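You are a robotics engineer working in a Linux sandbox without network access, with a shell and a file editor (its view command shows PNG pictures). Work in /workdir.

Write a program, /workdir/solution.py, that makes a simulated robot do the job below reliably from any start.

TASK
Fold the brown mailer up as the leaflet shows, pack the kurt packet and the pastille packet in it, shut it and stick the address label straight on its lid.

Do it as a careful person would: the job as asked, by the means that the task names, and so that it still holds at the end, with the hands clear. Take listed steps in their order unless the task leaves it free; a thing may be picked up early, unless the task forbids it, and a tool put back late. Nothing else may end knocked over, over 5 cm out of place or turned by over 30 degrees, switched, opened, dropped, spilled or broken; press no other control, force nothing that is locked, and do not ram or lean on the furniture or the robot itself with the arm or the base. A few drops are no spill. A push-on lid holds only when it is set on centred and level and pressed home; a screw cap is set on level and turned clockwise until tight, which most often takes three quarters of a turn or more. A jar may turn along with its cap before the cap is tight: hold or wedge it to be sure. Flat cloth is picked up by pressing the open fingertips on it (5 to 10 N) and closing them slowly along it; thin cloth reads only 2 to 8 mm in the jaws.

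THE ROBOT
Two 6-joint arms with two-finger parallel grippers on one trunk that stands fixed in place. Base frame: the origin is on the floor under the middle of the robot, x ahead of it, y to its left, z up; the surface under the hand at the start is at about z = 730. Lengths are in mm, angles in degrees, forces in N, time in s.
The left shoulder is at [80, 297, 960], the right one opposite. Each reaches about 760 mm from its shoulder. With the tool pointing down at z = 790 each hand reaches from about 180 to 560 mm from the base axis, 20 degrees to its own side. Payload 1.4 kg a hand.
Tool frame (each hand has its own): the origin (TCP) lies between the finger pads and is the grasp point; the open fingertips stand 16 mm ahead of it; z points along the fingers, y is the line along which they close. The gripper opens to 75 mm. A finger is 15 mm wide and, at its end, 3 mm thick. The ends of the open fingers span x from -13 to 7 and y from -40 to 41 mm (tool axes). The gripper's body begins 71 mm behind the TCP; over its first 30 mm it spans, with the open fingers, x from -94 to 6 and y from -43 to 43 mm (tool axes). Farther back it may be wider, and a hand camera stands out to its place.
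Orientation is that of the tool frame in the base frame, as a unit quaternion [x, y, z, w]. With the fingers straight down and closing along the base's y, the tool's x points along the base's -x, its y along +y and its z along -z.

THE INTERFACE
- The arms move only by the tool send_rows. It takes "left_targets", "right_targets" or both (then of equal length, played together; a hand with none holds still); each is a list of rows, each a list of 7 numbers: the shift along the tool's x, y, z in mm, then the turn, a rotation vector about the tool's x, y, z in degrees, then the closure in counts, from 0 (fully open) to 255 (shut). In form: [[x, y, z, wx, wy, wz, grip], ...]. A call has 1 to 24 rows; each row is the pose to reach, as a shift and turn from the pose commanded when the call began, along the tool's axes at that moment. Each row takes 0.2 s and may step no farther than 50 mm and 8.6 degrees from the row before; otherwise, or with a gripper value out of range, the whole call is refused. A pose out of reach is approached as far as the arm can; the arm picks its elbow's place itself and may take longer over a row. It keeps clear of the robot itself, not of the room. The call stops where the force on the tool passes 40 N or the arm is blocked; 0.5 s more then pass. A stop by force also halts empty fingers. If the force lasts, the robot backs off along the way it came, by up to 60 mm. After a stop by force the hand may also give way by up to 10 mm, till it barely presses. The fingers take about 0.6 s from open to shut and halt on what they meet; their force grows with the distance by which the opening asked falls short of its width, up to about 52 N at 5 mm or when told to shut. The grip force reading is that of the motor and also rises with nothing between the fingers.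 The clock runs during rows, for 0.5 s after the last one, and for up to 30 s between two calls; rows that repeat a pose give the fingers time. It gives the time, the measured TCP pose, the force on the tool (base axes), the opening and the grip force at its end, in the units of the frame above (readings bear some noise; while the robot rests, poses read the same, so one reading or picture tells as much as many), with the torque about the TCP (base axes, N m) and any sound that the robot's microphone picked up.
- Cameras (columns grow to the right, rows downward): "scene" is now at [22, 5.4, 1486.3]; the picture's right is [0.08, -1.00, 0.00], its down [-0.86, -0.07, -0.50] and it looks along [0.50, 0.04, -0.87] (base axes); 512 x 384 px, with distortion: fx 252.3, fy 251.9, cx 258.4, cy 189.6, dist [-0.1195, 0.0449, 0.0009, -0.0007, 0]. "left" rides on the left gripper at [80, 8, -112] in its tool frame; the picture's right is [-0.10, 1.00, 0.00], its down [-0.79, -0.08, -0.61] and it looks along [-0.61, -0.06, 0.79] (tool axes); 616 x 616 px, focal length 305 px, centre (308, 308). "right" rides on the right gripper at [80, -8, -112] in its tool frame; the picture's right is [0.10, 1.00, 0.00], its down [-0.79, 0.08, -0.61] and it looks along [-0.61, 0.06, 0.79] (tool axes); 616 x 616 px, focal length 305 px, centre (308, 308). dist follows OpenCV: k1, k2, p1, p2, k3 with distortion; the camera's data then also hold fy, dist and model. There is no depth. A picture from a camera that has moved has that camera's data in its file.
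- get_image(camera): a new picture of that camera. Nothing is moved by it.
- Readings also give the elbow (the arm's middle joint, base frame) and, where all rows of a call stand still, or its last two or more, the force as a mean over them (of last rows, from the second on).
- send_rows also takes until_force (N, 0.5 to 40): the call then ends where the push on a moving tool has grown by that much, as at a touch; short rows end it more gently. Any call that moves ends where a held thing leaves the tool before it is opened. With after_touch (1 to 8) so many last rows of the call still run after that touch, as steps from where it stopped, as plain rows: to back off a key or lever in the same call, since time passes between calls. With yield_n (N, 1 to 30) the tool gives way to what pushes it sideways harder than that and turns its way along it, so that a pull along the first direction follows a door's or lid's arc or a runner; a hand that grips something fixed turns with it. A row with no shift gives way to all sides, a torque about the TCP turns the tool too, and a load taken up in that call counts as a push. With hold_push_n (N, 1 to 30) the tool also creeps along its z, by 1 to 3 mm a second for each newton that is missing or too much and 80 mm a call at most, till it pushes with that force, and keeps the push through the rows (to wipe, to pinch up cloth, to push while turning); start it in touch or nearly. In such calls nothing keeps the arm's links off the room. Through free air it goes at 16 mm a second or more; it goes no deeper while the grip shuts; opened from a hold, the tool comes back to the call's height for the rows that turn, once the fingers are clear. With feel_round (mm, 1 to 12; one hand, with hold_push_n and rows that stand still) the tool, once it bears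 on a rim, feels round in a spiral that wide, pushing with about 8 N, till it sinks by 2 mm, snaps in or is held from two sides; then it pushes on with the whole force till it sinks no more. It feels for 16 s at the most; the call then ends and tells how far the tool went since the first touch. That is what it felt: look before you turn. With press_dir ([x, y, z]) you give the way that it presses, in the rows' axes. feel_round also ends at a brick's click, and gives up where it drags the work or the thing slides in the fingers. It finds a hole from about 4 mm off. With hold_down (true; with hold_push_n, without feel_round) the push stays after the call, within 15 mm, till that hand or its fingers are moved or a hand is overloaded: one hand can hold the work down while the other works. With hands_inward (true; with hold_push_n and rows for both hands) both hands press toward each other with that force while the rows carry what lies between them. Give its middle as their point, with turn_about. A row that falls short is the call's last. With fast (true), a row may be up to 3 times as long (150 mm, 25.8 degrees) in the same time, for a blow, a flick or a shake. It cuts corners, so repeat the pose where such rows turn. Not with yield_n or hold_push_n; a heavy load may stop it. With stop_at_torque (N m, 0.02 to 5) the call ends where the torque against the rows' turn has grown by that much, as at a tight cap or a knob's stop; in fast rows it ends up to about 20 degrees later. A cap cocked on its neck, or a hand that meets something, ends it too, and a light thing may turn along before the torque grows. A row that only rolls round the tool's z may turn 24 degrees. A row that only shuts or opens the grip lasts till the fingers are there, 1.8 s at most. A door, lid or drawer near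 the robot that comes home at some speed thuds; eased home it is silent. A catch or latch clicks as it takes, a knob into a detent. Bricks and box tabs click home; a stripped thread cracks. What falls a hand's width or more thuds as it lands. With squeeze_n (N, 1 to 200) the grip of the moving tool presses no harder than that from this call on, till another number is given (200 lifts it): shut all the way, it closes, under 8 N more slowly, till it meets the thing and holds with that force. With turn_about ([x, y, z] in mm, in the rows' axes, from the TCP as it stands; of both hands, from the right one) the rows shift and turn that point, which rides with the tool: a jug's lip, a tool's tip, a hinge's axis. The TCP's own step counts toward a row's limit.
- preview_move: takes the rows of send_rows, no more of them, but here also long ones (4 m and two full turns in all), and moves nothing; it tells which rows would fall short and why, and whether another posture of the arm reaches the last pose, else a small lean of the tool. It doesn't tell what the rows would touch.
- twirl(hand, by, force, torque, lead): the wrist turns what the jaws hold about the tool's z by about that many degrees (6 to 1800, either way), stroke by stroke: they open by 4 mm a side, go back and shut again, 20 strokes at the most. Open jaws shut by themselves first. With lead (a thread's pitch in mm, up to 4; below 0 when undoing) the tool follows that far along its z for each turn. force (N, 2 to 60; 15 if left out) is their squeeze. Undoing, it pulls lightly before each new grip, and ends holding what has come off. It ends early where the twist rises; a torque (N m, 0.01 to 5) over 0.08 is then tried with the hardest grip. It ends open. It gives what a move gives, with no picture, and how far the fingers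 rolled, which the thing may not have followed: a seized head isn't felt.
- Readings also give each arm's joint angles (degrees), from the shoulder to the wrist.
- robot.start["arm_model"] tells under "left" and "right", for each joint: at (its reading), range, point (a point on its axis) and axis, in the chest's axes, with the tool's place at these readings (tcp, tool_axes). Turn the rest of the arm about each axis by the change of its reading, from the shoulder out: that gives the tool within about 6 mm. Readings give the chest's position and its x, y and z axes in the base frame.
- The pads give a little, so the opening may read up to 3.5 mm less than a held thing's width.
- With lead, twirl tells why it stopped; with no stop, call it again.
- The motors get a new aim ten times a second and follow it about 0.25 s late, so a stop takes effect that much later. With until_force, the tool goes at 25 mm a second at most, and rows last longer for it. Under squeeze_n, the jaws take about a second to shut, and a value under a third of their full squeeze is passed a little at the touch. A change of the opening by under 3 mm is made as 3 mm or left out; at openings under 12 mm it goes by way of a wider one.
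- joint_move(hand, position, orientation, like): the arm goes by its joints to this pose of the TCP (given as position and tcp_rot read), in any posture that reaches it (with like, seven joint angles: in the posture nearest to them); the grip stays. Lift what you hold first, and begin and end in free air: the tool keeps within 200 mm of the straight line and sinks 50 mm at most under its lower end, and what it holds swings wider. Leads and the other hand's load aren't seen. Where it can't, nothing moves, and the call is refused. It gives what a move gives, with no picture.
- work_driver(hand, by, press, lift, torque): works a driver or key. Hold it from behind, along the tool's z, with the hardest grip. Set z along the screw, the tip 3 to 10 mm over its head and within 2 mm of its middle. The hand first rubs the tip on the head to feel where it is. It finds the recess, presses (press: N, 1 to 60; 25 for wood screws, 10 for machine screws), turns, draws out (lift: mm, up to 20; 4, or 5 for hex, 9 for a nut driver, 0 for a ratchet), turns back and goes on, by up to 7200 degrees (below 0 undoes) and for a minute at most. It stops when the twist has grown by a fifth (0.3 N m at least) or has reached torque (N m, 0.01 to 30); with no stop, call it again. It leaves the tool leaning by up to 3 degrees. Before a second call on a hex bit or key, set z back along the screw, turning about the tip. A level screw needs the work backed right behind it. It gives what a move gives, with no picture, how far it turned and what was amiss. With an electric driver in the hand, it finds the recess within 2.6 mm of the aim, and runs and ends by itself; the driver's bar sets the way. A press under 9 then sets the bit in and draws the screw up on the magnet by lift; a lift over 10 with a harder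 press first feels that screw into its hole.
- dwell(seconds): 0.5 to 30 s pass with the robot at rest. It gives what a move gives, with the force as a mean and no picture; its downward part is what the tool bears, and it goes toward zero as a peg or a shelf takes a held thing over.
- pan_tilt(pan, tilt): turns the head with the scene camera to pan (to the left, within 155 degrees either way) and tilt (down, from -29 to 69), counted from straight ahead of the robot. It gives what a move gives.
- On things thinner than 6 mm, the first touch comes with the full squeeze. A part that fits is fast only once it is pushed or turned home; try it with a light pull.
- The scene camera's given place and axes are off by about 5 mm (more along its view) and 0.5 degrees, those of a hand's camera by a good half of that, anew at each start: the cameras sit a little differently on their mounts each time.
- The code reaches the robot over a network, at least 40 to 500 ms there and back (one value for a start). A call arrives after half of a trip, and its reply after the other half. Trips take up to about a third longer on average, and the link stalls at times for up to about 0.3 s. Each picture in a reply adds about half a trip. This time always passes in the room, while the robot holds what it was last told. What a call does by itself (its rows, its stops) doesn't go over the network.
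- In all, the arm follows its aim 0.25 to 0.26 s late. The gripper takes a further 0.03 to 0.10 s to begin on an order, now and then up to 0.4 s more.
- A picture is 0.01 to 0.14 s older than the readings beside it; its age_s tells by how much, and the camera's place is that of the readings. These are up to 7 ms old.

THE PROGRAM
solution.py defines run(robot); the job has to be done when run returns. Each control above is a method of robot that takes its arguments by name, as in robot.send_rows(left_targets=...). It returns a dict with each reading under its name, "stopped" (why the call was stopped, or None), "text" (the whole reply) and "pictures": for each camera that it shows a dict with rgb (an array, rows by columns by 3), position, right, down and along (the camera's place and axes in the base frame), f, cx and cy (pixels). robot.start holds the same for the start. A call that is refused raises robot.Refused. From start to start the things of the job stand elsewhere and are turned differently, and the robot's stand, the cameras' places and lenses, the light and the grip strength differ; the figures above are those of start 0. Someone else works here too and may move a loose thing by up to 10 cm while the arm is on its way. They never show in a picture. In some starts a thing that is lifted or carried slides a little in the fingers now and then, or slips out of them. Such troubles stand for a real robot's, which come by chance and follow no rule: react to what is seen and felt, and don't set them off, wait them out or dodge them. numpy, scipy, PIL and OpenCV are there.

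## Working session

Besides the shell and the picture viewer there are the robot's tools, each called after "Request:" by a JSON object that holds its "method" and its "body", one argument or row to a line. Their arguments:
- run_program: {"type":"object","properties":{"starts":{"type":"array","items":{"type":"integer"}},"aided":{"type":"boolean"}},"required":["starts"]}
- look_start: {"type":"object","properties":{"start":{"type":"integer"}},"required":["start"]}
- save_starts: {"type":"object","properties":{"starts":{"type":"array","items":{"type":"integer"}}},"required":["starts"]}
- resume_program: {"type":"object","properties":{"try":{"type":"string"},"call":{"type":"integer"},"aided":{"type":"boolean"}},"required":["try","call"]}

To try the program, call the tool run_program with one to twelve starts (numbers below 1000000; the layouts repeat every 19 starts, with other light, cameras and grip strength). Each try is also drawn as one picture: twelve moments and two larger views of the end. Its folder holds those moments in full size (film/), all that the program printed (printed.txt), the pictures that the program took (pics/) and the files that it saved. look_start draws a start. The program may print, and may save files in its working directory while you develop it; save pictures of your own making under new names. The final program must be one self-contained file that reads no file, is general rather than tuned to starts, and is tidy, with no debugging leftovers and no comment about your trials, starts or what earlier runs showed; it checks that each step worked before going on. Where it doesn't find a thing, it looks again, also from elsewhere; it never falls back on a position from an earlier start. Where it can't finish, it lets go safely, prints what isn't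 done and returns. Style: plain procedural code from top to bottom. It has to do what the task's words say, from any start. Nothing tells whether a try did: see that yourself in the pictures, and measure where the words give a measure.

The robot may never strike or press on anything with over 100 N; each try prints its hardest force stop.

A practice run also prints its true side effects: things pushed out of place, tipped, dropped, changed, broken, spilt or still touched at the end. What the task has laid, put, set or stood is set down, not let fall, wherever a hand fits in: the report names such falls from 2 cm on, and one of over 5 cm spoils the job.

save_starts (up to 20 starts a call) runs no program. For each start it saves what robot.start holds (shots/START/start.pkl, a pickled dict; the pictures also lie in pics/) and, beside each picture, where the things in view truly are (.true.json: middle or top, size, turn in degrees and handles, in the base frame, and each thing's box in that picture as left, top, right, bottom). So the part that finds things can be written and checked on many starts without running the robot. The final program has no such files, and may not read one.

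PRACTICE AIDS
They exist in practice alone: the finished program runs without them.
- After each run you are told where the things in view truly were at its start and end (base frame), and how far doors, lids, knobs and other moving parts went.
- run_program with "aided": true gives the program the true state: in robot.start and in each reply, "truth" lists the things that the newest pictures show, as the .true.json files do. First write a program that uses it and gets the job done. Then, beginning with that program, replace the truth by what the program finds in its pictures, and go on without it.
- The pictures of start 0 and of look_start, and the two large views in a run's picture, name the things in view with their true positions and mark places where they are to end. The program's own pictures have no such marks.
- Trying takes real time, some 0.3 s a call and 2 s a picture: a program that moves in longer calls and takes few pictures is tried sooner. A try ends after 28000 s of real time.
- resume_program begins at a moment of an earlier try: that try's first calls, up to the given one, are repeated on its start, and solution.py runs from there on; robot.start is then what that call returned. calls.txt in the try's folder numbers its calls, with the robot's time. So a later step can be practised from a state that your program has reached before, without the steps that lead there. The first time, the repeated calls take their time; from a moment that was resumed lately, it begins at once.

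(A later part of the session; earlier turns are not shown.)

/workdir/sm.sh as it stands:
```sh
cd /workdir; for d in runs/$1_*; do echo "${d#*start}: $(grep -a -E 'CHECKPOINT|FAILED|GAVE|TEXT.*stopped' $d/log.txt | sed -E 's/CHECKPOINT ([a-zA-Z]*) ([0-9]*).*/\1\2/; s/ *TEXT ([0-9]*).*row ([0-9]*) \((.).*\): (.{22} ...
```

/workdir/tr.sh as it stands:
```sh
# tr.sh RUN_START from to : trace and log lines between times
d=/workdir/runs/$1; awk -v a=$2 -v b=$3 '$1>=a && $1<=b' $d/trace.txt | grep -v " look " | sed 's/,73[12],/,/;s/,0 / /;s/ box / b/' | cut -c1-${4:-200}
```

```bash
cd /workdir; sh sm.sh 070; echo; sh sm.sh 065; diff v/src_065/g_fold.py src/g_fold.py | cut -c1-220
```

```text
228: ready102 front156 back186 carry204 sideR248 shift263 sideL307 STOP341l ! an arm met something ! lock lockL387 ! the right hand missed its grip ! lock STOP441r ! an arm met something ! lock lockR480 pack530 wings561 shut595 STOP647l ! stage an arm met something GAVE UP the label was not found 701.5 None 
229: ready136 front189 back218 carry236 sideR279 shift294 sideL337 lockL379 STOP399r ! an arm met something ! lock lockR438 STOP452l STOP472l pack502 wings532 shut566 label629 clear632 
230: ready188 front246 back280 carry300 sideR349 shift366 sideL415 ! the left hand missed its grip ! lock STOP468l GAVE UP it found no way there; nothing moved 472.2 None 
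232: ready116 front170 back199 carry217 sideR262 shift276 sideL320 lockL362 STOP382r ! an arm met something ! lock STOP411r ! an arm met something lockR416 GAVE UP it found no way there; nothing moved 463.0 None 
233: ready115 front168 back197 carry215 ! {right front ear: 13, right back ear: 84} sideR275 shift289 sideL332 ! the left hand missed its grip ! lock ! the left hand missed its grip ! lock ! the left hand missed its grip ! lock ! the left hand missed its grip ! lock GAVE UP a side wall would not lock 477.0 None 
234: ready165 front219 back248 carry266 sideR309 shift323 sideL366 lockL408 STOP427r ! an arm met something ! lock lockR465 pack512 wings543 ! {lid: 72, tuck: 43} ! an arm met something ! {tuck: 42} ! {tuck: 34} ! {tuck: 34} GAVE UP the tuck stays straight 626.2 None 
235: ready128 front185 back216 carry235 sideR282 shift297 sideL344 ! the left hand missed its grip ! lock ! the front wall was missed ! lock ! the front wall was missed ! lock STOP459r   TEXT 463.8 [stopped (right hand): the force on the tool passed its limit at 40 N (the readings are from after the stop); the commanded pose is now the measured one] GAVE UP it found no way there; nothing moved 463.8 stopped (right hand): the force on the tool passed its limit at 40 N (the readings are from after the stop); the commanded pose is now the measured one 
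236: STOP54l ready198 front253 back284 carry302 sideR348 shift363 sideL409 ! the left hand missed its grip ! lock STOP478l ! an arm met something GAVE UP the mailer is not where or as it should be 491.2 None 
237: ready134 front226 back256 carry275 sideR320 shift335 sideL380 ! the left hand missed its grip ! lock ! the left hand missed its grip ! lock ! the left hand missed its grip ! lock ! the left hand missed its grip ! lock GAVE UP a side wall would not lock 531.4 None 
238: ready219 front274 back308 carry329 ! {right front ear: 18, right back ear: 88} ! {right front ear: 15, right back ear: 89} ! {right front ear: 20, right back ear: 89} GAVE UP an ear stays out 393.6 None 
240: ready184 front240 back272 carry291 sideR337 shift353 sideL400 ! the left hand missed its grip ! lock GAVE UP it found no way there; nothing moved 452.0 None 
241: ready103 front177 back207 carry226 sideR271 shift285 sideL330 lockL373 STOP394r ! an arm met something ! lock STOP416r ! an arm met something ! lock STOP438r ! an arm met something ! lock lockR479 pack529 wings561 ! an arm met something ! {tuck: 25} ! {tuck: 43} ! {tuck: 41} GAVE UP the tuck stays straight 602.4 None 

209: ready140 front196 back226 carry245 sideR288 shift302 sideL345 ! lock STOP476r ! lock ! lock GAVE UP a side wall would not lock 555.1 None 
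210: ready135 front191 back221 carry240 STOP267r ! {right outer: 0} STOP276r ! {right outer: 0} ! {right outer: -1} GAVE UP a side wall stays down 300.7 None 
212: ready115 front191 back223 carry242 sideR286 shift301 sideL346 lockL395 lockR441 pack494 STOP504l ! {left wing: 71, right wing: 82, lid: 2} GAVE UP the wings are not between the walls 509.5 None 
213: ready141 front197 back228 carry247 sideR291 shift306 sideL351 ! lock ! lock STOP554r ! lock GAVE UP a side wall would not lock 559.8 None 
214: ready144 front199 back228 carry246 sideR288 shift302 ! {left front ear: 0, left back ear: -3} ! {left front ear: 0, left back ear: -3} ! {left front ear: 0, left back ear: -3} GAVE UP an ear stays out 368.9 None 
216: ready172 front281 back319 carry342 sideR394 shift412 sideL464 ! lock STOP609l ! lock ! lock GAVE UP a side wall would not lock 701.1 None 
218: ready151 front207 back239 carry258 sideR302 shift317 sideL362 ! lock STOP469l ! lock lockL557 ! lock ! lock ! lock GAVE UP a side wall would not lock 778.3 None 
219: ready169 front224 back254 carry272 sideR314 shift328 sideL370 ! lock STOP494l ! lock ! lock GAVE UP a side wall would not lock 570.4 None 
220: ready114 front168 back197 carry216 sideR257 shift271 ! {left outer: 0} ! {left outer: 0} ! {left outer: 0} GAVE UP a side wall stays down 350.2 None 
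224: STOP87r ready130 front184 back213 carry231 sideR273 shift286 sideL327 lockL375 lockR416 STOP431l STOP472l pack503 wings535 curl550 shut568 label634 
225: ready142 front195 back225 carry242 sideR283 shift297 sideL338 lockL384 STOP443l ! lock STOP468r ! lock lockR514 pack562 wings593 ! {tuck: 17} ! {tuck: 17} curl630 ! {lid: 63, tuck: 59} GAVE UP the lid is not shut 655.2 None 
227: ready116 front170 back199 carry216 sideR257 shift270 sideL311 lockL357 lockR398 pack456 wings487 curl502 shut521 label585 
159a160
>     check_grip('left', CARD)
198a200
>     """Pinches the front wall and draws it upright; a second try reaches for a wall that leans farther out."""
200,202c202,210
<     start = p + 10 * outward('front')
<     fly({h: route(h, start + 45 * UP, R, opening=60, over=TABLE + 135), **others})
<     move({h: [way(start + 15 * UP, R), way(start, R, hold=1), way(p, R, opening=0, hold=3)]})
---
>     for out, dip in ((12, 2), (22, 15)):
>         start = p + out * outward('front') - dip * UP
>         fly({h: route(h, start + (45 + dip) * UP, R, opening=70, over=TABLE + 135), **others})
>         move({h: [way(start + 15 * UP, R), way(start, R, hold=1), way(p, R, opening=0, hold=3)]})
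>         if holds(h, CARD):
>             return
>         move({h: [way(p, R, opening=30, hold=1), way(p + 50 * UP, R)]})
>         others = {}
>     raise Stopped('the front wall was missed')
275c283,284
<         ways = [way(ways[0].p + 20 * out + 5 * UP, ways[0].R, hold=0 if k else 2)] + ways + [way(ways[-1].p + 60 * UP + 15 * out, ways[-1].R)]
---
>         ways = ([way(ways[0].p + 45 * out + 4 * UP, ways[0].R, hold=1), way(ways[0].p + 20 * out + 2 * UP, ways[0].R)] + ways
>                 + [way(ways[-1].p + 60 * UP + 15 * out, ways[-1].R)])
277a287
>     fly({side: ready(side) for side in SIDE})
309a320
>     check_grip(h, CARD)
323,324c334,335
<         outside = apply(T[outer], (ACROSS[h] * 147, -10, -np.interp(bend, (60, 105), (9, 0))))
<         inside = apply(T[inner], (ACROSS[h] * np.interp(bend, (50, 110), (203, 210)), -10, -clear))
---
>         outside = apply(T[outer], (ACROSS[h] * 147, 28, -np.interp(bend, (60, 100), (9, 0))))
>         inside = apply(T[inner], (ACROSS[h] * np.interp(bend, (50, 110), (197, 210)), 28, -clear))
326c337,338
<         R = slanted(out, np.clip(np.degrees(np.arctan2(span[2], -span @ out)), 0, 56) if wall > 80 else 56, 22)
---
>         outward_lean = np.clip(np.degrees(np.arctan2(span[2], -span @ out)), 0, np.interp(wall, (30, 58), (40, 56)))
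>         R = slanted(out, outward_lean, np.interp(bend, (100, 160), (30, 48)))
328,329c340,341
<         opening = span @ closing if bend > 40 else np.interp(wall, (50, 88), (30, 62))
<         return way(inside - closing * opening / 2, R, -inward * out - down * UP, opening=opening, point=TIP, swing=8.3)
---
>         opening = span @ closing if bend > 40 else np.interp(wall, (50, 88), (30, 56))
>         return way(inside - closing * opening / 2, R, -inward * out - down * UP, opening=min(75, opening), point=TIP, swing=8.3)
331,335c343,351
<     ways = [straddle(*k) for k in ((30, 0, 0, 0, 8), (44, 0, 0.1, -0.1), (58, 0, 0.6, -0.4), (72, 2, 1.1, -0.4), (84, 4, 1.6, -0.2), (91, 8, 2.6, 0.3),
<                                    (92, 20, 3.8, 1.4), (92, 32, 4.3, 2.6), (92, 44, 4, 3.6), (92, 56, 3.3, 4.1), (92, 68, 2.6, 4.1), *[(91, 80, 2, 4)] * 4,
<                                    (91, 92, 1.7, 4), (90, 104, 1.4, 4.5), (90, 116, 1.2, 5.8), (90, 126, 1, 7), (90, 134, 1, 7.5),
<                                    (90, 142, 1, 7.5), (90, 150, 1, 7), (90, 162, 1.2, 5), (90, 174, 1.5, 3))]
<     fly({h: route(h, ways[0].p + 45 * out + 10 * UP, ways[0].R, opening=30, over=TABLE + 150)})
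---
>     bent = S.box[top] + S.box[inner]
>     if bent < 60:
>         steps = [(30, 0, 0, 0, 8), (44, 0, 0.1, -0.1), (58, 0, 0.6, -0.4), (72, 2, 1.2, -0.4), (84, 4, 1.8, -0.2), (91, 8, 3, 0.3),
>                  (92, 20, 4.4, 1.6), (92, 32, 5, 3), (92, 44, 4.6, 4.1), (92, 56, 3.7, 4.6), (92, 68, 2.8, 4.4), *[(91, 80, 2, 4.2)] * 4, (91, 92, 1.7, 4)]
>     else:
>         steps = [(wall, min(bent, 104), push, 0, 14) for wall, push in ((35, 0), (50, 0.5), (62, 1.5), (74, 2.3), (84, 2.8), (91, 3), (91, 3))]
>     steps += [(90, 104, 1.4, 4.5), (90, 116, 1.2, 5.8), (90, 126, 1, 7), (90, 134, 1, 7.5), (90, 142, 1, 7.5), (90, 150, 1, 7), (90, 162, 1.2, 5), (90, 174, 1.5, 3)]
>     ways = [straddle(*step) for step in steps]
>     fly({h: route(h, ways[0].p + 45 * out + 25 * UP, ways[0].R, opening=ways[0].opening, over=TABLE + 150)})
338,357c354,372
<     easing = np.interp(np.arange(len(ways)), (10, 13), (0, 1)) * ease
<     before = S.clicks
<     move({h: ways, other: [way(held.p + 6 * e * UP, held.R, held.force * (1 - e) - 0.8 * (w.force @ out) * out) for e, w in zip(easing, ways)]})
<     fine(h,'pinched')
<     clicked = drop_tabs(h, before)
<     S.box.update({outer: 90, top: 90, inner: 90})
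<     return clicked
< 
< 
< def drop_tabs(h, before):
<     """Cocks the pinch, so that the inner fingertip pushes the wall's foot out, and strokes it down; True if the tabs click."""
<     out = outward(h + ' outer')
< 
<     def cocked(angle, opening, z, press):
<         return way(across(h, 90 + opening / 2, z), slanted(out, -angle, 22), -press * UP, opening=opening)
< 
<     for angle in (13, 18, 23):
<         move({h: [cocked(angle / 2, 13, 25, 3)] * 2 + [cocked(angle, 17, 25, 3)] * 3
<               + [cocked(angle, 17, z, press) for z, press in ((23, 7), (20, 9), (18, 10), (16, 11), (14, 11), (14, 11), (14, 11))]});fine(h,'cocked')
<         if S.clicks >= before + 2:
---
>     easing = np.interp(np.arange(-len(ways), 0), (-15, -12), (0, 1)) * ease
>     others = [way(held.p + 6 * e * UP, held.R, held.force * (1 - e) - 0.8 * (w.force @ out) * out) for e, w in zip(easing, ways)]
>     for a, b in zip(SPLIT, SPLIT[1:]):
>         move({h: ways[a:b], other: others[a:b]});fine(h,'roll')
>     check_grip(h, 9)
>     S.box.update({outer: 90, top: 85, inner: 93})
> 
> 
> def drop_tabs(h):
>     """Keeps a light pinch on the rolled wall and presses on its ridge with the palm till the tabs click."""
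>     def pressing(press, backward=51, **more):
>         return way(across(h, 95, 67, -35), slanted(outward(h + ' outer'), -1, backward), -press * UP, point=PALM, **more)
> 
>     hardest = 20
>     for squeeze in (4, 7, 3, 5):
>         move({h: stay(h, hold=1)}, squeeze_n=squeeze);fine(h,'eased')
>         move({h: [pressing(press) for press in (4, 9, 13, 17, hardest)] + [pressing(hardest, backward) for backward in (53, 55, 55)]});fine(h,'pressed%d'%hardest);say(S.clicks,S.last[h+'_ft_force'])
>         if S.clicks >= 2:
>             S.locked.add(h)
359,369c374,377
<     last = cocked(6, 28, 22, 0)
<     move({h: [cocked(10, 17, 18, 4), cocked(6, 28, 22, 1), last, way(last.p - 80 * last.R[:, 2], last.R)]});fine(h,'let go')
<     return S.clicks >= before + 2
< 
< 
< def seat_tabs(h):
<     """Presses on the ridge of a rolled side, so that its tabs go home."""
<     ridge = across(h, 101, 66)
<     R = lean(S.box['yaw'] + 90 + 90 * SIDE[h], np.interp(reach_to(h, ridge), (450, 530), (0, 24)))
<     fly({h: route(h, ridge + 25 * UP, R, opening=40)})
<     move({h: pin(ridge, R, 13) + unpin(h, 30)})
---
>         hardest += np.clip(33 - np.linalg.norm(S.last[h + '_ft_force']), 0, 4)
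>         move({h: [pressing(10, 55), pressing(3, 53), pressing(3, hold=1)]}, squeeze_n=200);fine(h,'again')
>     last = stay(h)
>     move({h: [way(last.p, last.R, -10 * UP), way(last.p, last.R, -3 * UP, opening=24, hold=1)] + [way(last.p + z * UP, last.R) for z in (10, 75)]}, squeeze_n=200);fine(h,'let go')
376a385
>     check_grip(h, 9)
389,392c398,400
<     """Rolls a side flap over till its tabs click, then presses them home."""
<     if any(roll_over(h, h == 'left') for _ in range(2)):
<         seat_tabs(h);fine(h,'seated')
<         S.locked.add(h)
---
>     S.clicks = 0
>     roll_over(h, h == 'left')
>     drop_tabs(h)
408c416
<     look(x=8, y=8, yaw=4)
---
>     look(x=8, y=8, yaw=4, holding=True)
```

```bash
cd /workdir; sed -n 1,110p src/f_drag.py; cat src/b_model.py
```

```text
# ---------------------------------------------------------------- making room and bringing the blank into place

def look(*guesses, holding=False, **spread):
    """Brings the mailer's state up to date. Each guess holds angles that may have come about; spread widens its place."""
    free = [name for guess in guesses for name in guess] + [name for name in ('front', 'back') if 4 < S.box[name] < 80]
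    spread = {'x': 6, 'y': 6, 'yaw': 3, **{name: 2 if name == 'front' else 6 for name in free if name not in PLACE}, **spread}
    guesses = [{**S.box, **guess} for guess in guesses or [{}]]
    move({h: stay(h, hold=1) for h in SIDE})
    views = [take_view(name) for name in ('scene', 'left', 'right')]
    S.box, share = fit_mailer(views, guesses, spread);seen(views, spread, share)
    if share < (0.35 if holding else 0.55):
        if not holding:
            recover()
            views = [overview()]
        found = [box for box in (find_mailer(views[0], guess) for guess in guesses) if box]
        if not found:
            raise GiveUp('the mailer is not where or as it should be')
        S.box, share = fit_mailer(views, found, spread);seen(views, spread, share)


def slanted(out, outward, backward=15.0):
    """A tool that closes along the level direction out and leans that way, and toward the robot, as does its camera."""
    ahead = np.cross(out, UP) * np.sign(out[1])
    return turn(np.cross(UP, out) * outward) @ turn(np.cross(ahead, UP) * backward) @ tool(-UP, np.cross(UP, ahead))


def touching(p, R):
    """Where the middle of the shut fingertips is when their lowest corner rests at the height of p."""
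    return p - UP * min(R[2] @ (x, y, 17) for x in (-9, 7) for y in (-3, 3)) + UP * (R[2] @ TIP)


def own_side(h):
    return vec(0, SIDE[h], 0)


def pressing_tool(h, p):
    """A tool for pressing on p that leans to its own side, where it grips best, and as far back as the reach needs."""
    ahead = p[0] - shoulder(h)[0]
    return slanted(own_side(h), np.interp(SIDE[h] * p[1], (200, 330), (40, 20)), np.interp(ahead, (220, 330, 420, 540), (0, 15, 15, 35)))


def drag(tracks, load, over=TABLE + 110):
    """Presses shut fingertips on the first point of each track and draws what is under them along it."""
    fly({h: route(h, P[0] + 22 * UP, pressing_tool(h, P[0]), opening=0, over=over) for h, P in tracks.items()})
    ways = {}
    for h, P in tracks.items():
        first, last = pressing_tool(h, P[0]), pressing_tool(h, P[-1])
        ways[h] = pin(P[0], first, load)
        P = np.array([touching(p, pressing_tool(h, p)) for p in P])
        ways[h] += [way(p, pressing_tool(h, p), load * (0.4 * (p - before) / max(4, np.linalg.norm(p - before)) - UP), step=50, swing=9)
                    for before, p in zip(P, P[1:])]
        ways[h] += [way(P[-1], last, ways[h][-1].force, hold=1), way(P[-1], last, -load / 3 * UP), way(P[-1], last), way(P[-1] + 15 * UP, last), way(P[-1] + 95 * UP, last, step=45, hold=2)]
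    move(ways)


def move(ways, **options):
    if not go(ways, **options):
        raise Stopped('an arm met something')


def holds(h, thickness):
    return thickness * 0.75 - 1.6 < width(h) < thickness + 6


def check_grip(h, thickness):
    if not holds(h, thickness):
        raise Stopped('the %s hand missed its grip' % h)


def recover():
    """Lets go of the mailer and takes both hands up into free air."""
    for _ in range(3):
        ways = {}
        for h in SIDE:
            now = stay(h)
            back = now.p - 40 * now.R[:, 2] * (now.p[2] < TABLE + 130)
            ways[h] = [way(now.p, now.R, opening=max(20, S.arm[h].opening, width(h) + 10), hold=2), way(back, now.R, step=20),
                       way(back + max(0, TABLE + 130 - back[2]) * UP, now.R, step=25)]
        if go(ways, squeeze_n=200):
            break
    for h in list(S.unsure):
        anchor(h)


def eased(length, step):
    """Shares of a way, row by row, that begin and end gently."""
    n = max(2, int(np.ceil(length / step)) + 1)
    return np.interp(np.arange(n + 1), [0, 1, n - 1, n], [0, 0.5, n - 1.5, n - 1]) / (n - 1) if n > 2 else vec(0, 0.5, 1)


def outline(box, extra=()):
    """Points round the mailer in its own axes, with extra ones for the hands."""
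    P = placed({**box, 'x': 0, 'y': 0, 'yaw': 0}, EDGE_PANEL[::5], EDGE_POINT[::5])[:, :2]
    return np.vstack([P, *extra])


def laid(P, places):
    """These points of the mailer in the room, for each place (x, y, yaw)."""
    x, y, yaw = np.moveaxis(np.asarray(places, float)[..., None], -2, 0)
    return np.stack([x + P[:, 0] * cos(yaw) - P[:, 1] * sin(yaw), y + P[:, 0] * sin(yaw) + P[:, 1] * cos(yaw)], -1)


def crowding(P, places):
    return (np.maximum(0, 25 - on_map(S.clear, laid(P, places)).min(-1)) / 5) ** 2


def best_place(P, wish, slack):
    """The place nearest to the wish at which these points of the mailer are clear of the feeder and the leaflet."""

# ---------------------------------------------------------------- the mailer's shape
# Its own axes: x to its right, y from the front wall to the lid, origin under the base's middle.

def arc(x, y, radius, start, end, n):
    return [(x + radius * cos(a), y + radius * sin(a)) for a in np.linspace(start, end, n)]


def blank_panels():
    """For each panel: its parent, a point of its crease, the way it points and its outline when flat."""
    panels = {
        'base': (None, (0, 0), (0, 0), [(-98, -64), (98, -64), (98, 64), (-98, 64)]),
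        'front': ('base', (0, -64), (0, -1),
                  [(-95, -64), (-95, -126.3)] + arc(0, -126.3, 11, 180, 0, 5) + [(95, -126.3), (95, -64)]),
        'back': ('base', (0, 64), (0, 1), [(-95, 64), (95, 64), (95, 127), (-95, 127)]),
        'lid': ('back', (0, 127), (0, 1), [(-87, 127), (87, 127), (87, 251.6), (-87, 251.6)]),
        'tuck': ('lid', (0, 251.6), (0, 1),
                 [(-83.3, 251.6), (83.3, 251.6)] + arc(61.3, 286, 22, 0, 90, 4) + arc(-61.3, 286, 22, 90, 180, 4))}
    ear = [(95, 66.5), (152, 67.5), (155.3, 70.5), (155.3, 109), (132, 122.5), (95, 125)]
    wing = [(87, 129), (97, 131), (105, 134.5), (113, 140), (122, 149), (131, 163), (141.3, 181), (141.3, 225.5), (87, 245)]
    inner = [(168.2, -61), (229.3, -58.5), (229.3, -44), (231.5, -43), (231.5, -24.5), (229.3, -23.5)]
    inner += [(x, -y) for x, y in reversed(inner)]
    for side, s in ACROSS.items():
        for name, parent, crease, outline in (
                ('front ear', 'front', 95, [(x, -y) for x, y in ear]), ('back ear', 'back', 95, ear),
                ('wing', 'lid', 87, wing),
                ('outer', 'base', 98.2, [(98.2, -65.3), (161.2, -65.3), (161.2, 65.3), (98.2, 65.3)]),
                ('top', side + ' outer', 161.2, [(161.2, -61.5), (168.2, -61.5), (168.2, 61.5), (161.2, 61.5)]),
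                ('inner', side + ' top', 168.2, inner)):
            panels[side + ' ' + name] = (parent, (s * crease, 0), (s, 0), [(s * x, y) for x, y in outline])
    return {name: SimpleNamespace(parent=parent, crease=vec(*crease, CARD / 2), out=vec(*out, 0), outline=np.array(outline, float))
            for name, (parent, crease, out, outline) in panels.items()}


ACROSS = {'left': -1.0, 'right': 1.0}
CARD = 3.0
PANELS = blank_panels()
PLACE = ('x', 'y', 'yaw')


def frames(box):
    """For each panel, the pose that takes its flat points to where they are in the room."""
    poses = {'base': pose([box['x'], box['y'], TABLE], rz(box['yaw']))}
    for name, panel in PANELS.items():
        if panel.parent:
            R = ry(-panel.out[0] * box[name]) if panel.out[0] else rx(panel.out[1] * box[name])
            poses[name] = poses[panel.parent] @ pose(panel.crease - R @ panel.crease, R)
    return poses


def on_panel(name, p, **angles):
    return apply(frames({**S.box, **angles})[name], p)


def at(x, y, z):
    return on_panel('base', (x, y, z))


def along(x, y, z):
    return rz(S.box['yaw']) @ vec(x, y, z)


def outline_points():
    """Points along each panel's outline: the panel's number, the point, the outline's direction."""
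    rows = []
    for k, panel in enumerate(PANELS.values()):
        for a, b in zip(panel.outline, np.roll(panel.outline, -1, 0)):
            length = np.linalg.norm(b - a)
            if length > 6:
                rows += [(k, *(a + (b - a) * t / length), *((b - a) / length))
                         for t in np.linspace(3, length - 3, max(1, int(length / 5)))]
    rows = np.array(rows)
    return rows[:, 0].astype(int), np.insert(rows[:, 1:3], 2, 0, axis=1), np.insert(rows[:, 3:5], 2, 0, axis=1)


EDGE_PANEL, EDGE_POINT, EDGE_WAY = outline_points()
SLABS = [np.array([np.insert(p.outline, 2, z, axis=1) for z in (0, CARD)]) for p in PANELS.values()]


def placed(box, panel, P):
    """Flat points, each with its panel's number, taken to the room."""
    T = np.array(list(frames(box).values()))[panel]
    return np.einsum('nij,nj->ni', T[:, :3, :3], P) + T[:, :3, 3]
```

```bash
cd /workdir; cat src/dev.py | cut -c1-220
```

```text
# ---- development helpers
import os,re,pickle,time
np.set_printoptions(precision=1,suppress=True,linewidth=220)
def say(*a):
    open('log.txt','a').write(' '.join(str(x) for x in a)+'\n')
def note(r):
    extra=[l for l in r['text'].split('\n') if l.strip() and not l.startswith(('time_s','left_','right_','chest','head','stops so','left joints allow','right joints allow'))]
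    if extra: say('  TEXT',r['time_s'],[e[:230] for e in extra])
    if r.get('sound') or r.get('sounds'): say('  SOUND',r.get('sound'),r.get('sounds'))
    if 'truth' in r: S.truth=r['truth']
    record(r)
def start_no():
    m=re.search(r'start(\d+)',os.getcwd());return int(m.group(1)) if m else None
def truth(): return {t['name'].replace('brown mailer ',''):t for t in getattr(S,'truth',None) or S.robot.start.get('truth',[])}
def snap(c):
    r=S.robot.get_image(camera=c)
    if 'truth' in r: S.truth=r['truth']
    return r['pictures'][c]
def M(*p): return apply(S.M,p)
def Md(*d): return S.M[:3,:3]@np.array(d,float)
def true_frame():
    m=truth()['brown mailer'];S.M=pose([m['centre'][0],m['centre'][1],730],rz(m['yaw']))
SHORT={'front wall':'F','back wall':'B','lid':'lid','tuck flap':'tuck'}
for _s in('left','right'):
    for _a,_b in(('front ear','fe'),('back ear','be'),('outer wall','o'),('wall top','t'),('inner wall','i'),('lid wing','w')): SHORT[_s+' '+_a]=_b+_s[0].upper()
def angles(): return {SHORT.get(k,k):round(v['now']) for k,v in truth().items() if abs(v.get('now',0))>1}
def rep(h,tag=''):
    m=truth().get('brown mailer',{})
    say(tag,h[0],'t',S.last['time_s'],'at',apply(inverse(S.M),where(h)),'dq',true_joints(h)-S.arm[h].aim,'F',S.M[:3,:3].T@S.last[h+'_ft_force'],'w',width(h),m.get('centre'),m.get('yaw'),m.get('tilt'),str(angles()).replac
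def checkpoint(name):
    d={k:v for k,v in vars(S).items() if k not in('robot','views','rounds','overview','fits','found','rec')};d['last']={k:v for k,v in S.last.items() if k!='pictures'}
    pickle.dump(d,open(f'/workdir/ck/{start_no()}_{S.last["time_s"]:.1f}.pkl','wb'));say('CHECKPOINT',name,S.last['time_s'])
def restore(robot):
    import glob
    t=robot.start['time_s']
    if t<0.5: return False
    fs=glob.glob(f'/workdir/ck/{start_no()}_*.pkl');f=min(fs,key=lambda f:(round(abs(float(f.rsplit('_',1)[1][:-4])-t),1),-os.path.getmtime(f)))
    vars(S).update(pickle.load(open(f,'rb')));S.robot=robot;say('RESTORED',f,t);return True
LONG={'front wall':'front','back wall':'back','lid':'lid','tuck flap':'tuck'}
for _s in('left','right'):
    for _a,_b in(('front ear','front ear'),('back ear','back ear'),('outer wall','outer'),('wall top','top'),('inner wall','inner'),('lid wing','wing')): LONG[_s+' '+_a]=_s+' '+_b
def true_box():
    t=truth();b=dict(getattr(S,'box',None) or flat_blank(0,0,0));m=t.get('brown mailer')
    if m: b.update(x=m['centre'][0],y=m['centre'][1],yaw=m['yaw'])
    b.update({LONG[k]:v['now'] for k,v in t.items() if k in LONG});return b
def draw_fit(view,box,camera=None,size=400):
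    camera=camera_pose(view) if camera is None else camera;im=view.rgb.copy();k=3 if view.name=='scene' else 1
    if hasattr(view,'kind'): im[view.kind==0]=im[view.kind==0]//2+[0,0,70]
    e=find_edges(view,camera,box,3) if hasattr(view,'kind') else None
    im=cv2.resize(im,None,fx=k,fy=k,interpolation=cv2.INTER_CUBIC)
    for T,slab in zip(frames(box).values(),SLABS): cv2.polylines(im,[np.rint(((pixels(view,camera,apply(T,slab.mean(0)))+.5)*k-.5).clip(-4000,4000)).astype(np.int32)],True,(255,255,0),1)
    if e:
        for p in e.uv: cv2.circle(im,tuple(np.rint((p+.5)*k-.5).astype(int).tolist()),2,(0,255,0),-1)
    if k==3:
        u,v=((pixels(view,camera,vec(box['x']+30,box['y'],760)))*3).astype(int);u=np.clip(u,308,1228);v=np.clip(v,308,844);im=im[v-308:v+308,u-308:u+308]
    else: im=im[::-1,::-1]
    return cv2.resize(im,(size,size),interpolation=cv2.INTER_AREA)
def sheet(ims,path,cols=4):
    ims=list(ims)+[ims[0]*0]*(-len(ims)%cols);cv2.imwrite(path,np.vstack([np.hstack(ims[i:i+cols]) for i in range(0,len(ims),cols)])[...,::-1])
def seen(views,spread,share):
    t=true_box();S.nlook=getattr(S,'nlook',0)+1
    say('  LOOK',S.nlook,'t%.0f'%S.last['time_s'],'share %.2f'%share,' '.join('%s %.0f(%.0f)'%(n,S.box[n],t[n]) for n in spread))
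    sheet([draw_fit(v,S.box) for v in views],'look%02d.jpg'%S.nlook,len(views))
    pickle.dump(([SimpleNamespace(**{k:x for k,x in vars(v).items() if k not in('red','light','kind')}) for v in views],S.err,S.mount,S.box,t,spread),open('look%02d.pkl'%S.nlook,'wb'))
_move=move
def rel(h): return apply(inverse(frames(S.box)['base']),where(h))
def brief(tag=''):
    m=truth().get('brown mailer',{});B=inverse(frames(S.box)['base'])
    if getattr(S,'slip',0) and m:
        TB=inverse(frames(true_box())['base']);say('    ',tag,*['%s on%s off%s F%s'%(h[0],apply(TB,where(h)).round().astype(int),(where(h)-stay(h).p).round().astype(int),np.round(S.last[h+'_ft_force']).astype(int)) for h
    say('   ',tag,'t%.1f'%S.last['time_s'],*['%s aim%s off%s w%.0f'%(h[0],apply(B,stay(h).p).round().astype(int),(B[:3,:3]@(where(h)-stay(h).p)).round().astype(int),width(h))+(' f%s'%(B[:3,:3]@S.last[h+'_ft_force']).roun
def move(ways,**o):
    k=getattr(S,'trace',0);S.moved=list(ways)
    if not k or o.get('until_force'): return _move(ways,**o)
    ways={h:[SimpleNamespace(**{**vars(w),'hold':0}) for w in(W if isinstance(W,list) else[W]) for _ in range(w.hold+1)] for h,W in ways.items()}
    for i in range(0,max(map(len,ways.values())),k):
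        try: _move({h:W[i:i+k] for h,W in ways.items() if W[i:i+k]},**o)
        finally: both('') if getattr(S,'both',0) else brief('row%d'%(i+k))
def get_picture(name): return snap(name)

def friction_reading(h,q):
    T,P,axes=chain(h,q);J=np.linalg.inv(np.hstack([np.cross(axes,T[:3,3]-P)/1000,axes]))[:3]*STIFFNESS*np.radians(PLAY)
    return np.linalg.norm(J@np.array(np.meshgrid(*[[-1,1]]*6)).reshape(6,-1),axis=0).max()
def card_points(box):
    out=[];names=[]
    for (n,p),T in zip(PANELS.items(),frames(box).values()):
        lo,hi=p.outline.min(0),p.outline.max(0);g=np.mgrid[lo[0]:hi[0]:4,lo[1]:hi[1]:4].reshape(2,-1).T
        g=np.array([q for q in g if cv2.pointPolygonTest(p.outline.astype(np.float32),tuple(map(float,q)),False)>=0])
        out.append(apply(T,np.insert(g,2,1.5,axis=1)));names+=[n]*len(g)
    return np.vstack(out),names
def graze(routes,tag,least=6,first=0):
    if not hasattr(S,'box'): return
    P,names=card_points(S.box);tree=cKDTree(P);bodies={}
    for h,W in routes.items():
        worst=(99,);prev=S.arm[h]
        for i,arm in enumerate(plan_rows(h,W if isinstance(W,list) else [W])):
            for t in(.5,1):
                B=balls(h,prev.aim+(arm.aim-prev.aim)*t,arm.opening)[first:];d,k=tree.query(B[:,:3]);d=d-B[:,3];j=d.argmin()
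                g=gap_to_stand(h,balls(h,prev.aim+(arm.aim-prev.aim)*t,arm.opening))-8
                if g<worst[0]: worst=(round(g),'row',i,'stand')
                if d[j]<worst[0]: worst=(round(d[j]),'row',i,'ball',int(j+first),names[k[j]])
            prev=arm
        f=sys._getframe(1)
        while f.f_code.co_name in('move','go','fly'): f=f.f_back
        if worst[0]<least: say('  GRAZE',tag,'t%.0f'%S.last['time_s'],h,f.f_code.co_name,place_of(S.box),*worst)
if 'mock' in os.getcwd():
    _fly=fly;_go=go
    def fly(routes): graze(routes,'fly');_fly(routes)
    def go(ways,**o):
        if not o.get('fast'): graze(ways,'move',4,6)
        for h,W in ways.items():
            rows=plan_rows(h,W if isinstance(W,list) else [W]);w=max((friction_reading(h,a.aim),i) for i,a in enumerate(rows))
            f=sys._getframe(1)
            while f.f_code.co_name in('move','go','fly'): f=f.f_back
            if w[0]>24: say('  GRAZE friction t%.0f'%S.last['time_s'],'fly' if o.get('fast') else 'move',h,round(w[0]),rows[w[1]].aim.round(),f.f_code.co_name)
        r=_go(ways,**o);g=gap_between(*[balls(h,S.arm[h].aim,S.arm[h].opening) for h in SIDE])
        if g<15: say('  GRAZE arms t%.0f'%S.last['time_s'],round(g),*[rel(h).round() for h in SIDE])
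        return r

def fine(h,tag):
    b=true_box();B=inverse(frames(b)['base']);tip=apply(B@frames(b)[h+' inner'],(ACROSS[h]*231.5,33,1.5));z=B[:3,:3]@tool_pose(h,true_joints(h))[:3,2]
    say('    ',tag,h[0],'t%.1f'%S.last['time_s'],'o%.1f t%.1f i%.1f F%.1f B%.1f'%tuple(b[n] for n in(h+' outer',h+' top',h+' inner','front','back')),'tab x%.1f z%.1f'%(abs(tip[0]),tip[2]),'tip',apply(B,where(h)).round().
def both(tag):
    b=true_box();B=inverse(frames(b)['base'])
    say('    ',tag,'t%.1f'%S.last['time_s'],'B%.1f lid%.1f tuck%.1f wL%.1f wR%.1f'%tuple(b[n] for n in('back','lid','tuck','left wing','right wing')),'box',place_of(b),truth().get('brown mailer',{}).get('centre',[0]*3)[2

def lab(tag):
    if 'mock' in os.getcwd(): return
    if tag not in('pinched','peeled','over','laid','left go','end'): return
    V=[take_view(n) for n in(('left','scene') if tag in('over','laid') else ('right','scene') if tag in('pinched','peeled') else ('scene',) if tag=='left go' else ('left','right','scene'))]
    pickle.dump(([SimpleNamespace(**{k:x for k,x in vars(v).items() if k not in('red','light','kind')}) for v in V],S.err,S.mount,S.box,truth(),None),open('lab_%s.pkl'%tag,'wb'))
    t=truth().get('address label',{});b=true_box();B=inverse(frames(b)['base']);f=truth().get('label feeder',{})
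    say('    LAB',tag,'t%.1f'%S.last['time_s'],t.get('centre'),t.get('yaw'),t.get('tilt'),'on box',apply(B,t.get('centre',[0,0,0])).round(),'%.0f'%wrap(t.get('yaw',0)-b['yaw']),'tip',where('right').round(),(where('right'
def profile(tag):
    if 'mock' in os.getcwd(): return
    views=[take_view(n) for n in('scene','left','right')];b,sh=fit_mailer(views,S.box,{'x':5,'y':5,'yaw':3,'lid':8,'tuck':15});t=true_box()
    say('    PROFILE',tag,'share %.2f'%sh,*['%s %.0f(%.0f)'%(n,b[n],t[n]) for n in('x','y','yaw','lid','tuck')])

import sys
def set_gauge():
    if truth().get('brown mailer'): S.gauge=frames(true_box())['base']@inverse(frames(S.box)['base']);say('gauge',place_of(S.box),place_of(true_box()))
def record(r):
    S.rec=r
_go0=go
def go(ways,**o):
    ok=_go0(ways,**o);m=truth().get('brown mailer')
    if not m or not hasattr(S,'box') or not S.box: return ok
    f=sys._getframe(1)
    while f.f_code.co_name in('move','go','fly'): f=f.f_back
    B=inverse(frames(true_box())['base'])@getattr(S,'gauge',np.eye(4));old=getattr(S,'old_angles',{});A={**old,**{SHORT[k]:round(v['now']) for k,v in truth().items() if k in SHORT}};S.old_angles=A
    I=lambda v:','.join('%d'%round(x) for x in v)
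    open('trace.txt','a').write('%.1f %s%s %s box %s,%d,%d %s\n'%(S.last['time_s'],f.f_code.co_name,'' if ok else ' STOP',' '.join('%s %s o%s f%s w%d'%(h[0].upper(),I(apply(B,where(h))),I(B[:3,:3]@(where(h)-stay(h).p)),I
    return ok
def hand_points(h,q,opening):
    T=tool_pose(h,q);y=opening/2+3
    P=[(x,v,z) for x in(-94,-44,6) for v in(-43,0,43) for z in(-71,-101)]+[(x,s*y,16) for x in(-9,7) for s in(1,-1)]+[(x,s*(y+8),-30) for x in(-45,7) for s in(1,-1)]
    B=balls(h,q,opening)[10:]
    return np.vstack([apply(T,P),B[:,:3]-B[:,3:]*UP])
if 'mock' in os.getcwd():
    _go2=go
    def go(ways,**o):
        f=sys._getframe(1)
        while f.f_code.co_name in('move','go','fly'): f=f.f_back
        L=getattr(S,'things',{}).get('label')
        if L is not None and 'right' in ways and f.f_code.co_name not in('take_label','peel','scoop'):
            W=ways['right'];prev=S.arm['right'];P=[]
            for a in plan_rows('right',W if isinstance(W,list) else[W]):
                P+=[hand_points('right',prev.aim+(a.aim-prev.aim)*t,a.opening) for t in(.33,.67,1)];prev=a
            P=np.vstack(P);Q=(P-L.top)@rz(L.yaw)
            d=np.linalg.norm(np.maximum(np.maximum(vec(-60,-26,-75)-Q,Q-vec(60,92,0)),0),axis=1);k=d.argmin()
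            if d[k]<22: say('  GRAZE feeder t%.0f'%S.last['time_s'],f.f_code.co_name,'gap',round(d[k]),'at',apply(inverse(frames(S.box)['base']),P[k]).round())
        return _go2(ways,**o)
```

```bash
cd /workdir; for s in 228 229 232 234 241 230 233 235 236 237 240; do echo == $s; grep -a -E ' roll ' runs/070_start$s/log.txt | head -6 | sed 's/  */ /g' | cut -c1-200; done
```

```text
== 228
 roll l t331.8 o90.4 t41.8 i12.5 F88.0 B88.0 tab x41.4 z106.3 tip [-86 17 71] tilt -42 w53.3 g0 boxtilt 0 z -763 -763 0.0
 roll l t335.2 o90.3 t88.9 i48.8 F88.0 B84.4 tab x48.5 z17.6 tip [-79 12 31] tilt -0 w43.7 g0 boxtilt 0 z -763 0.0 0.0
 roll l t337.4 o89.9 t70.5 i109.6 F88.0 B88.0 tab x91.7 z3.5 tip [-99 8 13] tilt 0 w8.9 g14 boxtilt 1 z -763 -763 1.0
 roll l t372.7 o89.7 t75.5 i103.7 F88.0 B83.9 tab x90.5 z3.0 tip [-84 6 26] tilt 0 w48.1 g0 boxtilt 2 z -763 4.0 2.0
 roll l t374.1 o89.7 t75.5 i103.7 F83.6 B88.0 tab x90.5 z3.0 tip [-95 0 14] tilt 2 w42.9 g0 boxtilt 2 z 0.0 -763 2.0
 roll l t376.4 o89.7 t77.4 i103.0 F88.0 B83.7 tab x91.8 z2.8 tip [-99 2 11] tilt 1 w8.5 g52 boxtilt 2 z -763 5.0 2.0
== 229
 roll l t362.5 o90.4 t42.9 i12.5 F88.0 B88.0 tab x40.6 z105.2 tip [-85 19 69] tilt -44 w53.4 g0 boxtilt 0 z -763 -763 0.0
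 roll l t365.7 o87.7 t82.5 i61.2 F88.0 B85.2 tab x54.3 z16.2 tip [-81 16 31] tilt -0 w40.9 g1 boxtilt 1 z -763 1.0 0.0
 roll l t367.9 o90.3 t68.7 i111.4 F88.0 B88.0 tab x91.8 z3.7 tip [-98 15 16] tilt 0 w8.4 g58 boxtilt 1 z -763 -763 0.0
 roll r t395.6 o90.4 t46.7 i11.9 F87.0 B89.0 tab x38.4 z101.9 tip [83 22 68] tilt -43 w52.8 g0 boxtilt 1 z -763 -763 0.0
 roll r t419.9 o87.4 t86.8 i48.4 F89.0 B87.1 tab x47.5 z22.3 tip [75 13 32] tilt -1 w48.1 g1 boxtilt 0 z 0.0 0.0 0.0
 roll r t421.2 o88.9 t97.7 i54.9 F89.0 B87.1 tab x62.3 z8.1 tip [82 2 17] tilt 0 w43.2 g0 boxtilt 0 z 0.0 0.0 0.0
== 232
 roll l t345.1 o90.4 t40.4 i11.8 F88.0 B88.0 tab x42.9 z108.2 tip [-86 21 72] tilt -42 w53.7 g1 boxtilt 0 z -763 -763 0.0
 roll l t348.6 o89.8 t74.5 i64.4 F88.0 B83.5 tab x49.9 z18.8 tip [-78 17 33] tilt -0 w42.9 g1 boxtilt 1 z -763 1.0 0.0
 roll l t350.8 o90.0 t69.7 i110.4 F88.0 B88.0 tab x91.7 z3.6 tip [-97 13 12] tilt -0 w8.4 g52 boxtilt 1 z -763 -763 1.0
 roll r t378.2 o90.4 t39.8 i12.8 F87.0 B89.0 tab x42.7 z107.9 tip [83 27 71] tilt -43 w53.7 g0 boxtilt 0 z -763 -763 0.0
 roll r t404.0 o87.1 t82.4 i53.0 F87.8 B87.0 tab x47.8 z22.9 tip [77 16 35] tilt 0 w46.2 g1 boxtilt 0 z 0.0 0.0 0.0
 roll r t405.3 o88.4 t88.7 i60.7 F87.8 B87.0 tab x59.2 z11.3 tip [80 4 20] tilt 0 w42.4 g0 boxtilt 0 z 0.0 0.0 0.0
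== 234
 roll l t391.6 o90.4 t38.7 i12.3 F88.0 B88.0 tab x43.9 z109.4 tip [-89 21 71] tilt -42 w52.8 g0 boxtilt 0 z -763 -763 0.0
 roll l t395.2 o88.7 t90.9 i49.2 F88.0 B84.5 tab x50.9 z16.9 tip [-82 15 30] tilt -0 w43.4 g1 boxtilt 1 z -763 1.0 0.0
 roll l t397.4 o90.0 t69.8 i110.3 F88.0 B88.0 tab x91.7 z3.6 tip [-100 8 12] tilt -1 w8.4 g55 boxtilt 2 z -763 -763 2.0
 roll r t423.6 o90.4 t42.5 i12.7 F87.0 B89.0 tab x40.8 z105.4 tip [81 27 73] tilt -43 w52.8 g0 boxtilt 1 z -763 -763 0.0
 roll r t447.8 o83.1 t38.4 i79.5 F87.4 B86.6 tab x43.0 z47.4 tip [85 25 52] tilt 2 w46.5 g4 boxtilt 1 z 1.0 2.0 0.0
 roll r t448.6 o86.0 t38.4 i70.2 F87.4 B86.6 tab x37.4 z54.2 tip [79 13 37] tilt 1 w43.8 g0 boxtilt 0 z 0.0 0.0 0.0
== 241
 roll l t356.4 o90.4 t40.5 i13.1 F88.0 B88.0 tab x42.0 z107.0 tip [-88 18 71] tilt -42 w53.1 g1 boxtilt 0 z -763 -763 0.0
 roll l t359.6 o87.6 t84.0 i55.7 F88.0 B85.0 tab x51.0 z18.9 tip [-83 15 33] tilt -0 w43.2 g0 boxtilt 0 z -763 0.0 0.0
 roll l t361.9 o90.3 t71.5 i108.6 F88.0 B84.6 tab x91.7 z3.4 tip [-99 10 16] tilt 1 w8.4 g51 boxtilt 0 z -763 0.0 0.0
 roll r t390.2 o90.4 t43.6 i12.7 F87.0 B89.0 tab x40.0 z104.3 tip [81 29 71] tilt -44 w53.4 g0 boxtilt 1 z -763 -763 0.0
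 roll r t437.1 o84.2 t37.5 i96.0 F80.2 B86.5 tab x50.8 z31.4 tip [84 28 53] tilt 1 w47.3 g8 boxtilt 3 z -763 -763 0.0
 roll r t460.2 o80.4 t41.5 i82.9 F78.1 B87.4 tab x47.5 z43.0 tip [83 25 54] tilt 2 w46.7 g2 boxtilt 0 z -763 -763 0.0
== 230
 roll l t443.4 o77.4 t-7.8 i-8.5 F88.0 B88.0 tab x145.0 z125.0 tip [-141 21 64] tilt -31 w52.0 g0 boxtilt 0 z -763 -763 -1.0
 roll l t446.9 o38.6 t-41.9 i-12.4 F92.1 B92.0 tab x215.4 z23.2 tip [-198 13 71] tilt 18 w44.5 g0 boxtilt 2 z 2.0 3.0 -763
 roll l t449.3 o90.4 t-70.1 i-95.2 F88.0 B88.0 tab x120.8 z5.8 tip [-152 9 4] tilt 6 w0.0 g40 boxtilt 3 z -763 -763 0.0
== 233
 roll l t357.8 o77.5 t-8.5 i-8.1 F88.0 B88.0 tab x145.1 z124.9 tip [-142 18 61] tilt -33 w51.6 g0 boxtilt 0 z -763 -763 0.0
 roll l t361.4 o39.8 t-41.5 i-14.9 F92.1 B92.1 tab x214.3 z23.4 tip [-200 15 68] tilt 18 w40.8 g0 boxtilt 2 z 2.0 3.0 -763
 roll l t363.6 o90.4 t-101.8 i-60.4 F88.0 B88.0 tab x124.4 z3.0 tip [-155 -3 1] tilt 7 w0.0 g41 boxtilt 3 z -763 -763 0.0
 roll l t399.0 o45.3 t-52.2 i-36.9 F88.0 B88.0 tab x195.2 z1.6 tip [-75 -6 60] tilt -40 w53.2 g0 boxtilt 0 z -763 -763 -9.0
 roll l t402.2 o43.3 t-49.8 i-13.9 F88.0 B88.1 tab x210.3 z21.9 tip [-73 5 27] tilt 2 w43.2 g0 boxtilt 0 z -763 0.0 -10.0
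 roll l t404.4 o40.8 t-47.0 i-33.4 F88.0 B87.8 tab x201.6 z1.6 tip [-87 30 19] tilt -2 w0.0 g41 boxtilt 0 z -763 0.0 -11.0
== 235
 roll l t370.3 o74.7 t-5.0 i-5.9 F88.0 B88.0 tab x145.2 z125.6 tip [-133 20 54] tilt -36 w51.8 g0 boxtilt 0 z -763 -763 -1.0
 roll l t373.6 o90.8 t28.5 i7.4 F88.0 B88.0 tab x56.1 z121.4 tip [-129 15 40] tilt 5 w42.3 g0 boxtilt 3 z -763 -763 0.0
 roll l t375.9 o90.7 t32.5 i9.6 F88.0 B88.0 tab x50.6 z116.8 tip [-124 21 24] tilt 1 w0.0 g39 boxtilt 3 z -763 -763 0.0
== 236
 roll l t435.0 o90.4 t23.7 i15.9 F88.0 B88.0 tab x54.2 z119.4 tip [-100 20 66] tilt -39 w53.0 g0 boxtilt 0 z -763 -763 0.0
 roll l t438.3 o90.4 t20.4 i91.5 F88.0 B91.1 tab x36.7 z47.0 tip [-78 27 57] tilt 0 w42.8 g0 boxtilt 1 z -763 2.0 0.0
 roll l t440.6 o90.8 t10.0 i106.3 F88.0 B91.1 tab x39.7 z42.5 tip [-91 27 59] tilt 2 w22.1 g58 boxtilt 1 z -763 2.0 0.0
 roll l t472.0 o87.8 t25.4 i101.0 F88.0 B81.2 tab x45.5 z35.3 tip [-78 25 35] tilt -1 w45.6 g1 boxtilt 1 z -763 3.0 2.0
 roll l t473.1 o88.8 t25.4 i109.2 F88.0 B81.1 tab x50.7 z27.4 tip [-81 19 20] tilt -1 w41.8 g0 boxtilt 1 z -763 3.0 1.0
 roll l t475.4 o90.6 t25.4 i125.6 F88.0 B81.8 tab x64.4 z15.1 tip [-96 21 15] tilt -1 w9.5 g50 boxtilt 4 z -763 10.0 4.0
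== 237
 roll l t406.3 o77.2 t-8.0 i-8.1 F88.0 B88.0 tab x145.2 z124.9 tip [-142 13 50] tilt -35 w52.0 g0 boxtilt 0 z -763 -763 -1.0
 roll l t410.1 o87.9 t-33.1 i-12.2 F70.3 B91.6 tab x151.1 z113.0 tip [-211 8 67] tilt 17 w40.8 g0 boxtilt 2 z 1.0 4.0 0.0
 roll l t412.3 o90.6 t-47.3 i-87.3 F88.0 B91.0 tab x148.2 z25.3 tip [-159 12 13] tilt 6 w0.0 g39 boxtilt 4 z -763 10.0 1.0
 roll l t450.1 o43.6 t-21.6 i-43.6 F88.0 B88.0 tab x209.2 z24.3 tip [-90 8 54] tilt -42 w53.0 g0 boxtilt 0 z -763 -763 -10.0
 roll l t453.6 o18.3 t-12.0 i-26.0 F88.0 B88.0 tab x224.6 z0.7 tip [-106 7 20] tilt 4 w43.5 g0 boxtilt 3 z -763 -763 -18.0
 roll l t455.9 o26.3 t-16.6 i-33.4 F88.0 B88.0 tab x219.5 z5.1 tip [-98 7 14] tilt 2 w2.0 g50 boxtilt 3 z -763 -763 -14.0
== 240
 roll l t426.9 o77.3 t-8.1 i-8.1 F88.0 B88.0 tab x145.1 z124.9 tip [-137 17 58] tilt -34 w54.0 g0 boxtilt 0 z -763 -763 1.0
 roll l t430.2 o39.2 t-34.3 i-12.8 F92.1 B92.0 tab x216.7 z33.1 tip [-199 14 73] tilt 17 w44.8 g0 boxtilt 1 z 2.0 2.0 -763
 roll l t432.5 o90.4 t-91.5 i-66.5 F88.0 B88.0 tab x128.9 z5.8 tip [-153 1 2] tilt 7 w0.0 g40 boxtilt 3 z -763 -763 0.0
```

```bash
cd /workdir; for a in "230 436 444" "233 349 358" "235 362 371" "236 427 436" "237 398 407" "240 418 427" "229 354 363" "241 348 357"; do set -- $a; echo == $1; sh tr.sh 070_start$1 $2 $3 230; grep -a "CHECKPOINT sideL" -A1 runs/070_start$1/log.txt | tail -1; done
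```

```text
== 230
436.2 hold_ends L -70,-52,103 o4,10,6 f0,-1,-2 w50 b428,-35,-92 
439.7 roll_over L -247,12,54 o0,-9,-4 f-2,1,3 w30 b428,-35,-92 
443.4 roll_over L -144,18,64 o-33,15,-7 f-16,-2,-1 w52 R 91,9,28 o16,-2,-5 f6,1,13 w2 b437,-53,-98 beL89 beR90 feL89 feR90 iL-8 oL77 tL-8
    {feR86, F67, oR37, beR86, feL86, B42, oL38}
== 233
349.0 hold_ends R 95,8,31 o0,-2,-2 f0,-1,13 w2 L -50,-61,41 o1,5 f-2,-5,3 w2 b440,9,-91,0 
351.1 hold_ends L -70,-52,102 o4,9,6 f0,-2,-2 w49 b440,9,-91 
354.3 roll_over L -247,18,54 o0,-7,-4 f0,1,3 w29 b440,9,-91 beR89 feR89 lid1
357.8 roll_over L -139,20,61 o-29,9,-10 f-17,-2,-2 w51 R 91,8,31 o14,2,-1 f8,0,14 w2 b448,-9,-94 beL89 beR92 feL89 feR92 iL-8 oL78 tL-8
    {feR87, F68, oR36, beR82, feL86, oL39, B37}
== 235
363.4 hold_ends L -73,-51,103 o3,9,6 f1,-1,-2 w49 b435,-25,-90 F68 feL87 feR87
366.7 roll_over L -248,19,52 o1,-8,-6 f-1,0,3 w29 b435,-25,-90 
370.3 roll_over L -139,22,54 o-23,1,-17 f-14,-1,-4 w51 R 87,10,28 o16,0,-4 f6,0,10 w2 b439,-47,-91 beL89 beR94 feL86 feR96 iL-6 oL75 tL-5 wL1
    {feR86, F68, oR38, beR85, feL87, oL39, B38}
== 236
428.1 hold_ends L -70,-53,104 o6,8,7 f0,-1,-2 w50 b434,-30,-91 F71 feL86 feR87
431.4 roll_over L -249,12,53 o0,-10,-5 f-1,0,3 w30 b434,-30,-91 
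435.0 roll_over L -98,20,66 o-3,-3,-5 f-6,-1,-2 w53 R 94,13,27 o2,-3,-5 f5,1,10 w2 b435,-31,-92 beL90 beR90 feL93 feR90 iL16 oL90 tL24 wL-6
    {feR86, F68, oR38, beR86, feL86, oL40, B44, beL84}
== 237
399.5 hold_ends L -73,-54,103 o5,10,6 f0,-1,-2 w50 b433,-44,-93 F69 feL86 feR87
402.7 roll_over L -254,7,54 o-1,-10,-4 f0,1,4 w30 b432,-44,-93 
406.3 roll_over L -139,13,50 o-20,-8,-21 f-13,-2,-4 w52 R 84,11,25 o15,-5,-8 f7,0,12 w4 b431,-64,-94 beL89 beR99 feR100 iL-8 oL77 tL-8
    {feR86, F68, oR38, beR82, feL86, oL38, B38}
== 240
419.9 hold_ends L -68,-50,106 o9,10,9 f1,-2,-1 w50 b439,-5,-90 beR89 feR89
423.3 roll_over L -247,19,54 o1,-7,-4 f-1,1,2 w30 b439,-5,-90 lid3
426.9 roll_over L -141,20,58 o-31,6,-13 f-17,-3,-1 w54 R 90,13,31 o12,2,-2 f8,-1,13 w2 b445,-20,-94 beL89 beR92 feL89 feR92 iL-8 oL77 tL-8
    {feR86, F68, oR37, beR84, feL86, oL38, B37}
== 229
356.3 hold_ends L -70,-54,104 o7,9,8 f0,-2,-2 w50 b434,-25,-91 
359.5 roll_over L -247,16,56 o2,-7,-2 f0,0,2 w30 b434,-25,-91 
362.5 roll_over L -84,16,69 o9,-8,-2 f-2,-2,-4 w53 R 92,14,38 o-1,5,5 f3,1,15 w2 b434,-25,-91 beL90 feL90 iL12 oL90 tL43
    {feR86, F68, oR37, beR84, feL86, oL39, B38}
== 241
349.6 hold_ends L -71,-55,105 o6,10,9 f1,-1,-2 w50 b436,-36,-91 
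352.8 roll_over L -246,9,55 o3,-10,-3 f-1,1,2 w30 b436,-36,-91 
356.4 roll_over L -86,17,71 o8,-5 f-3,-1,-4 w53 R 92,13,39 o-1,4,6 f4,1,14 w2 b436,-36,-91,0 beL90 beR89 feL90 feR89 iL13 oL90 tL40
    {feR86, F68, oR37, beR85, feL86, oL39, B39, beL86}
```

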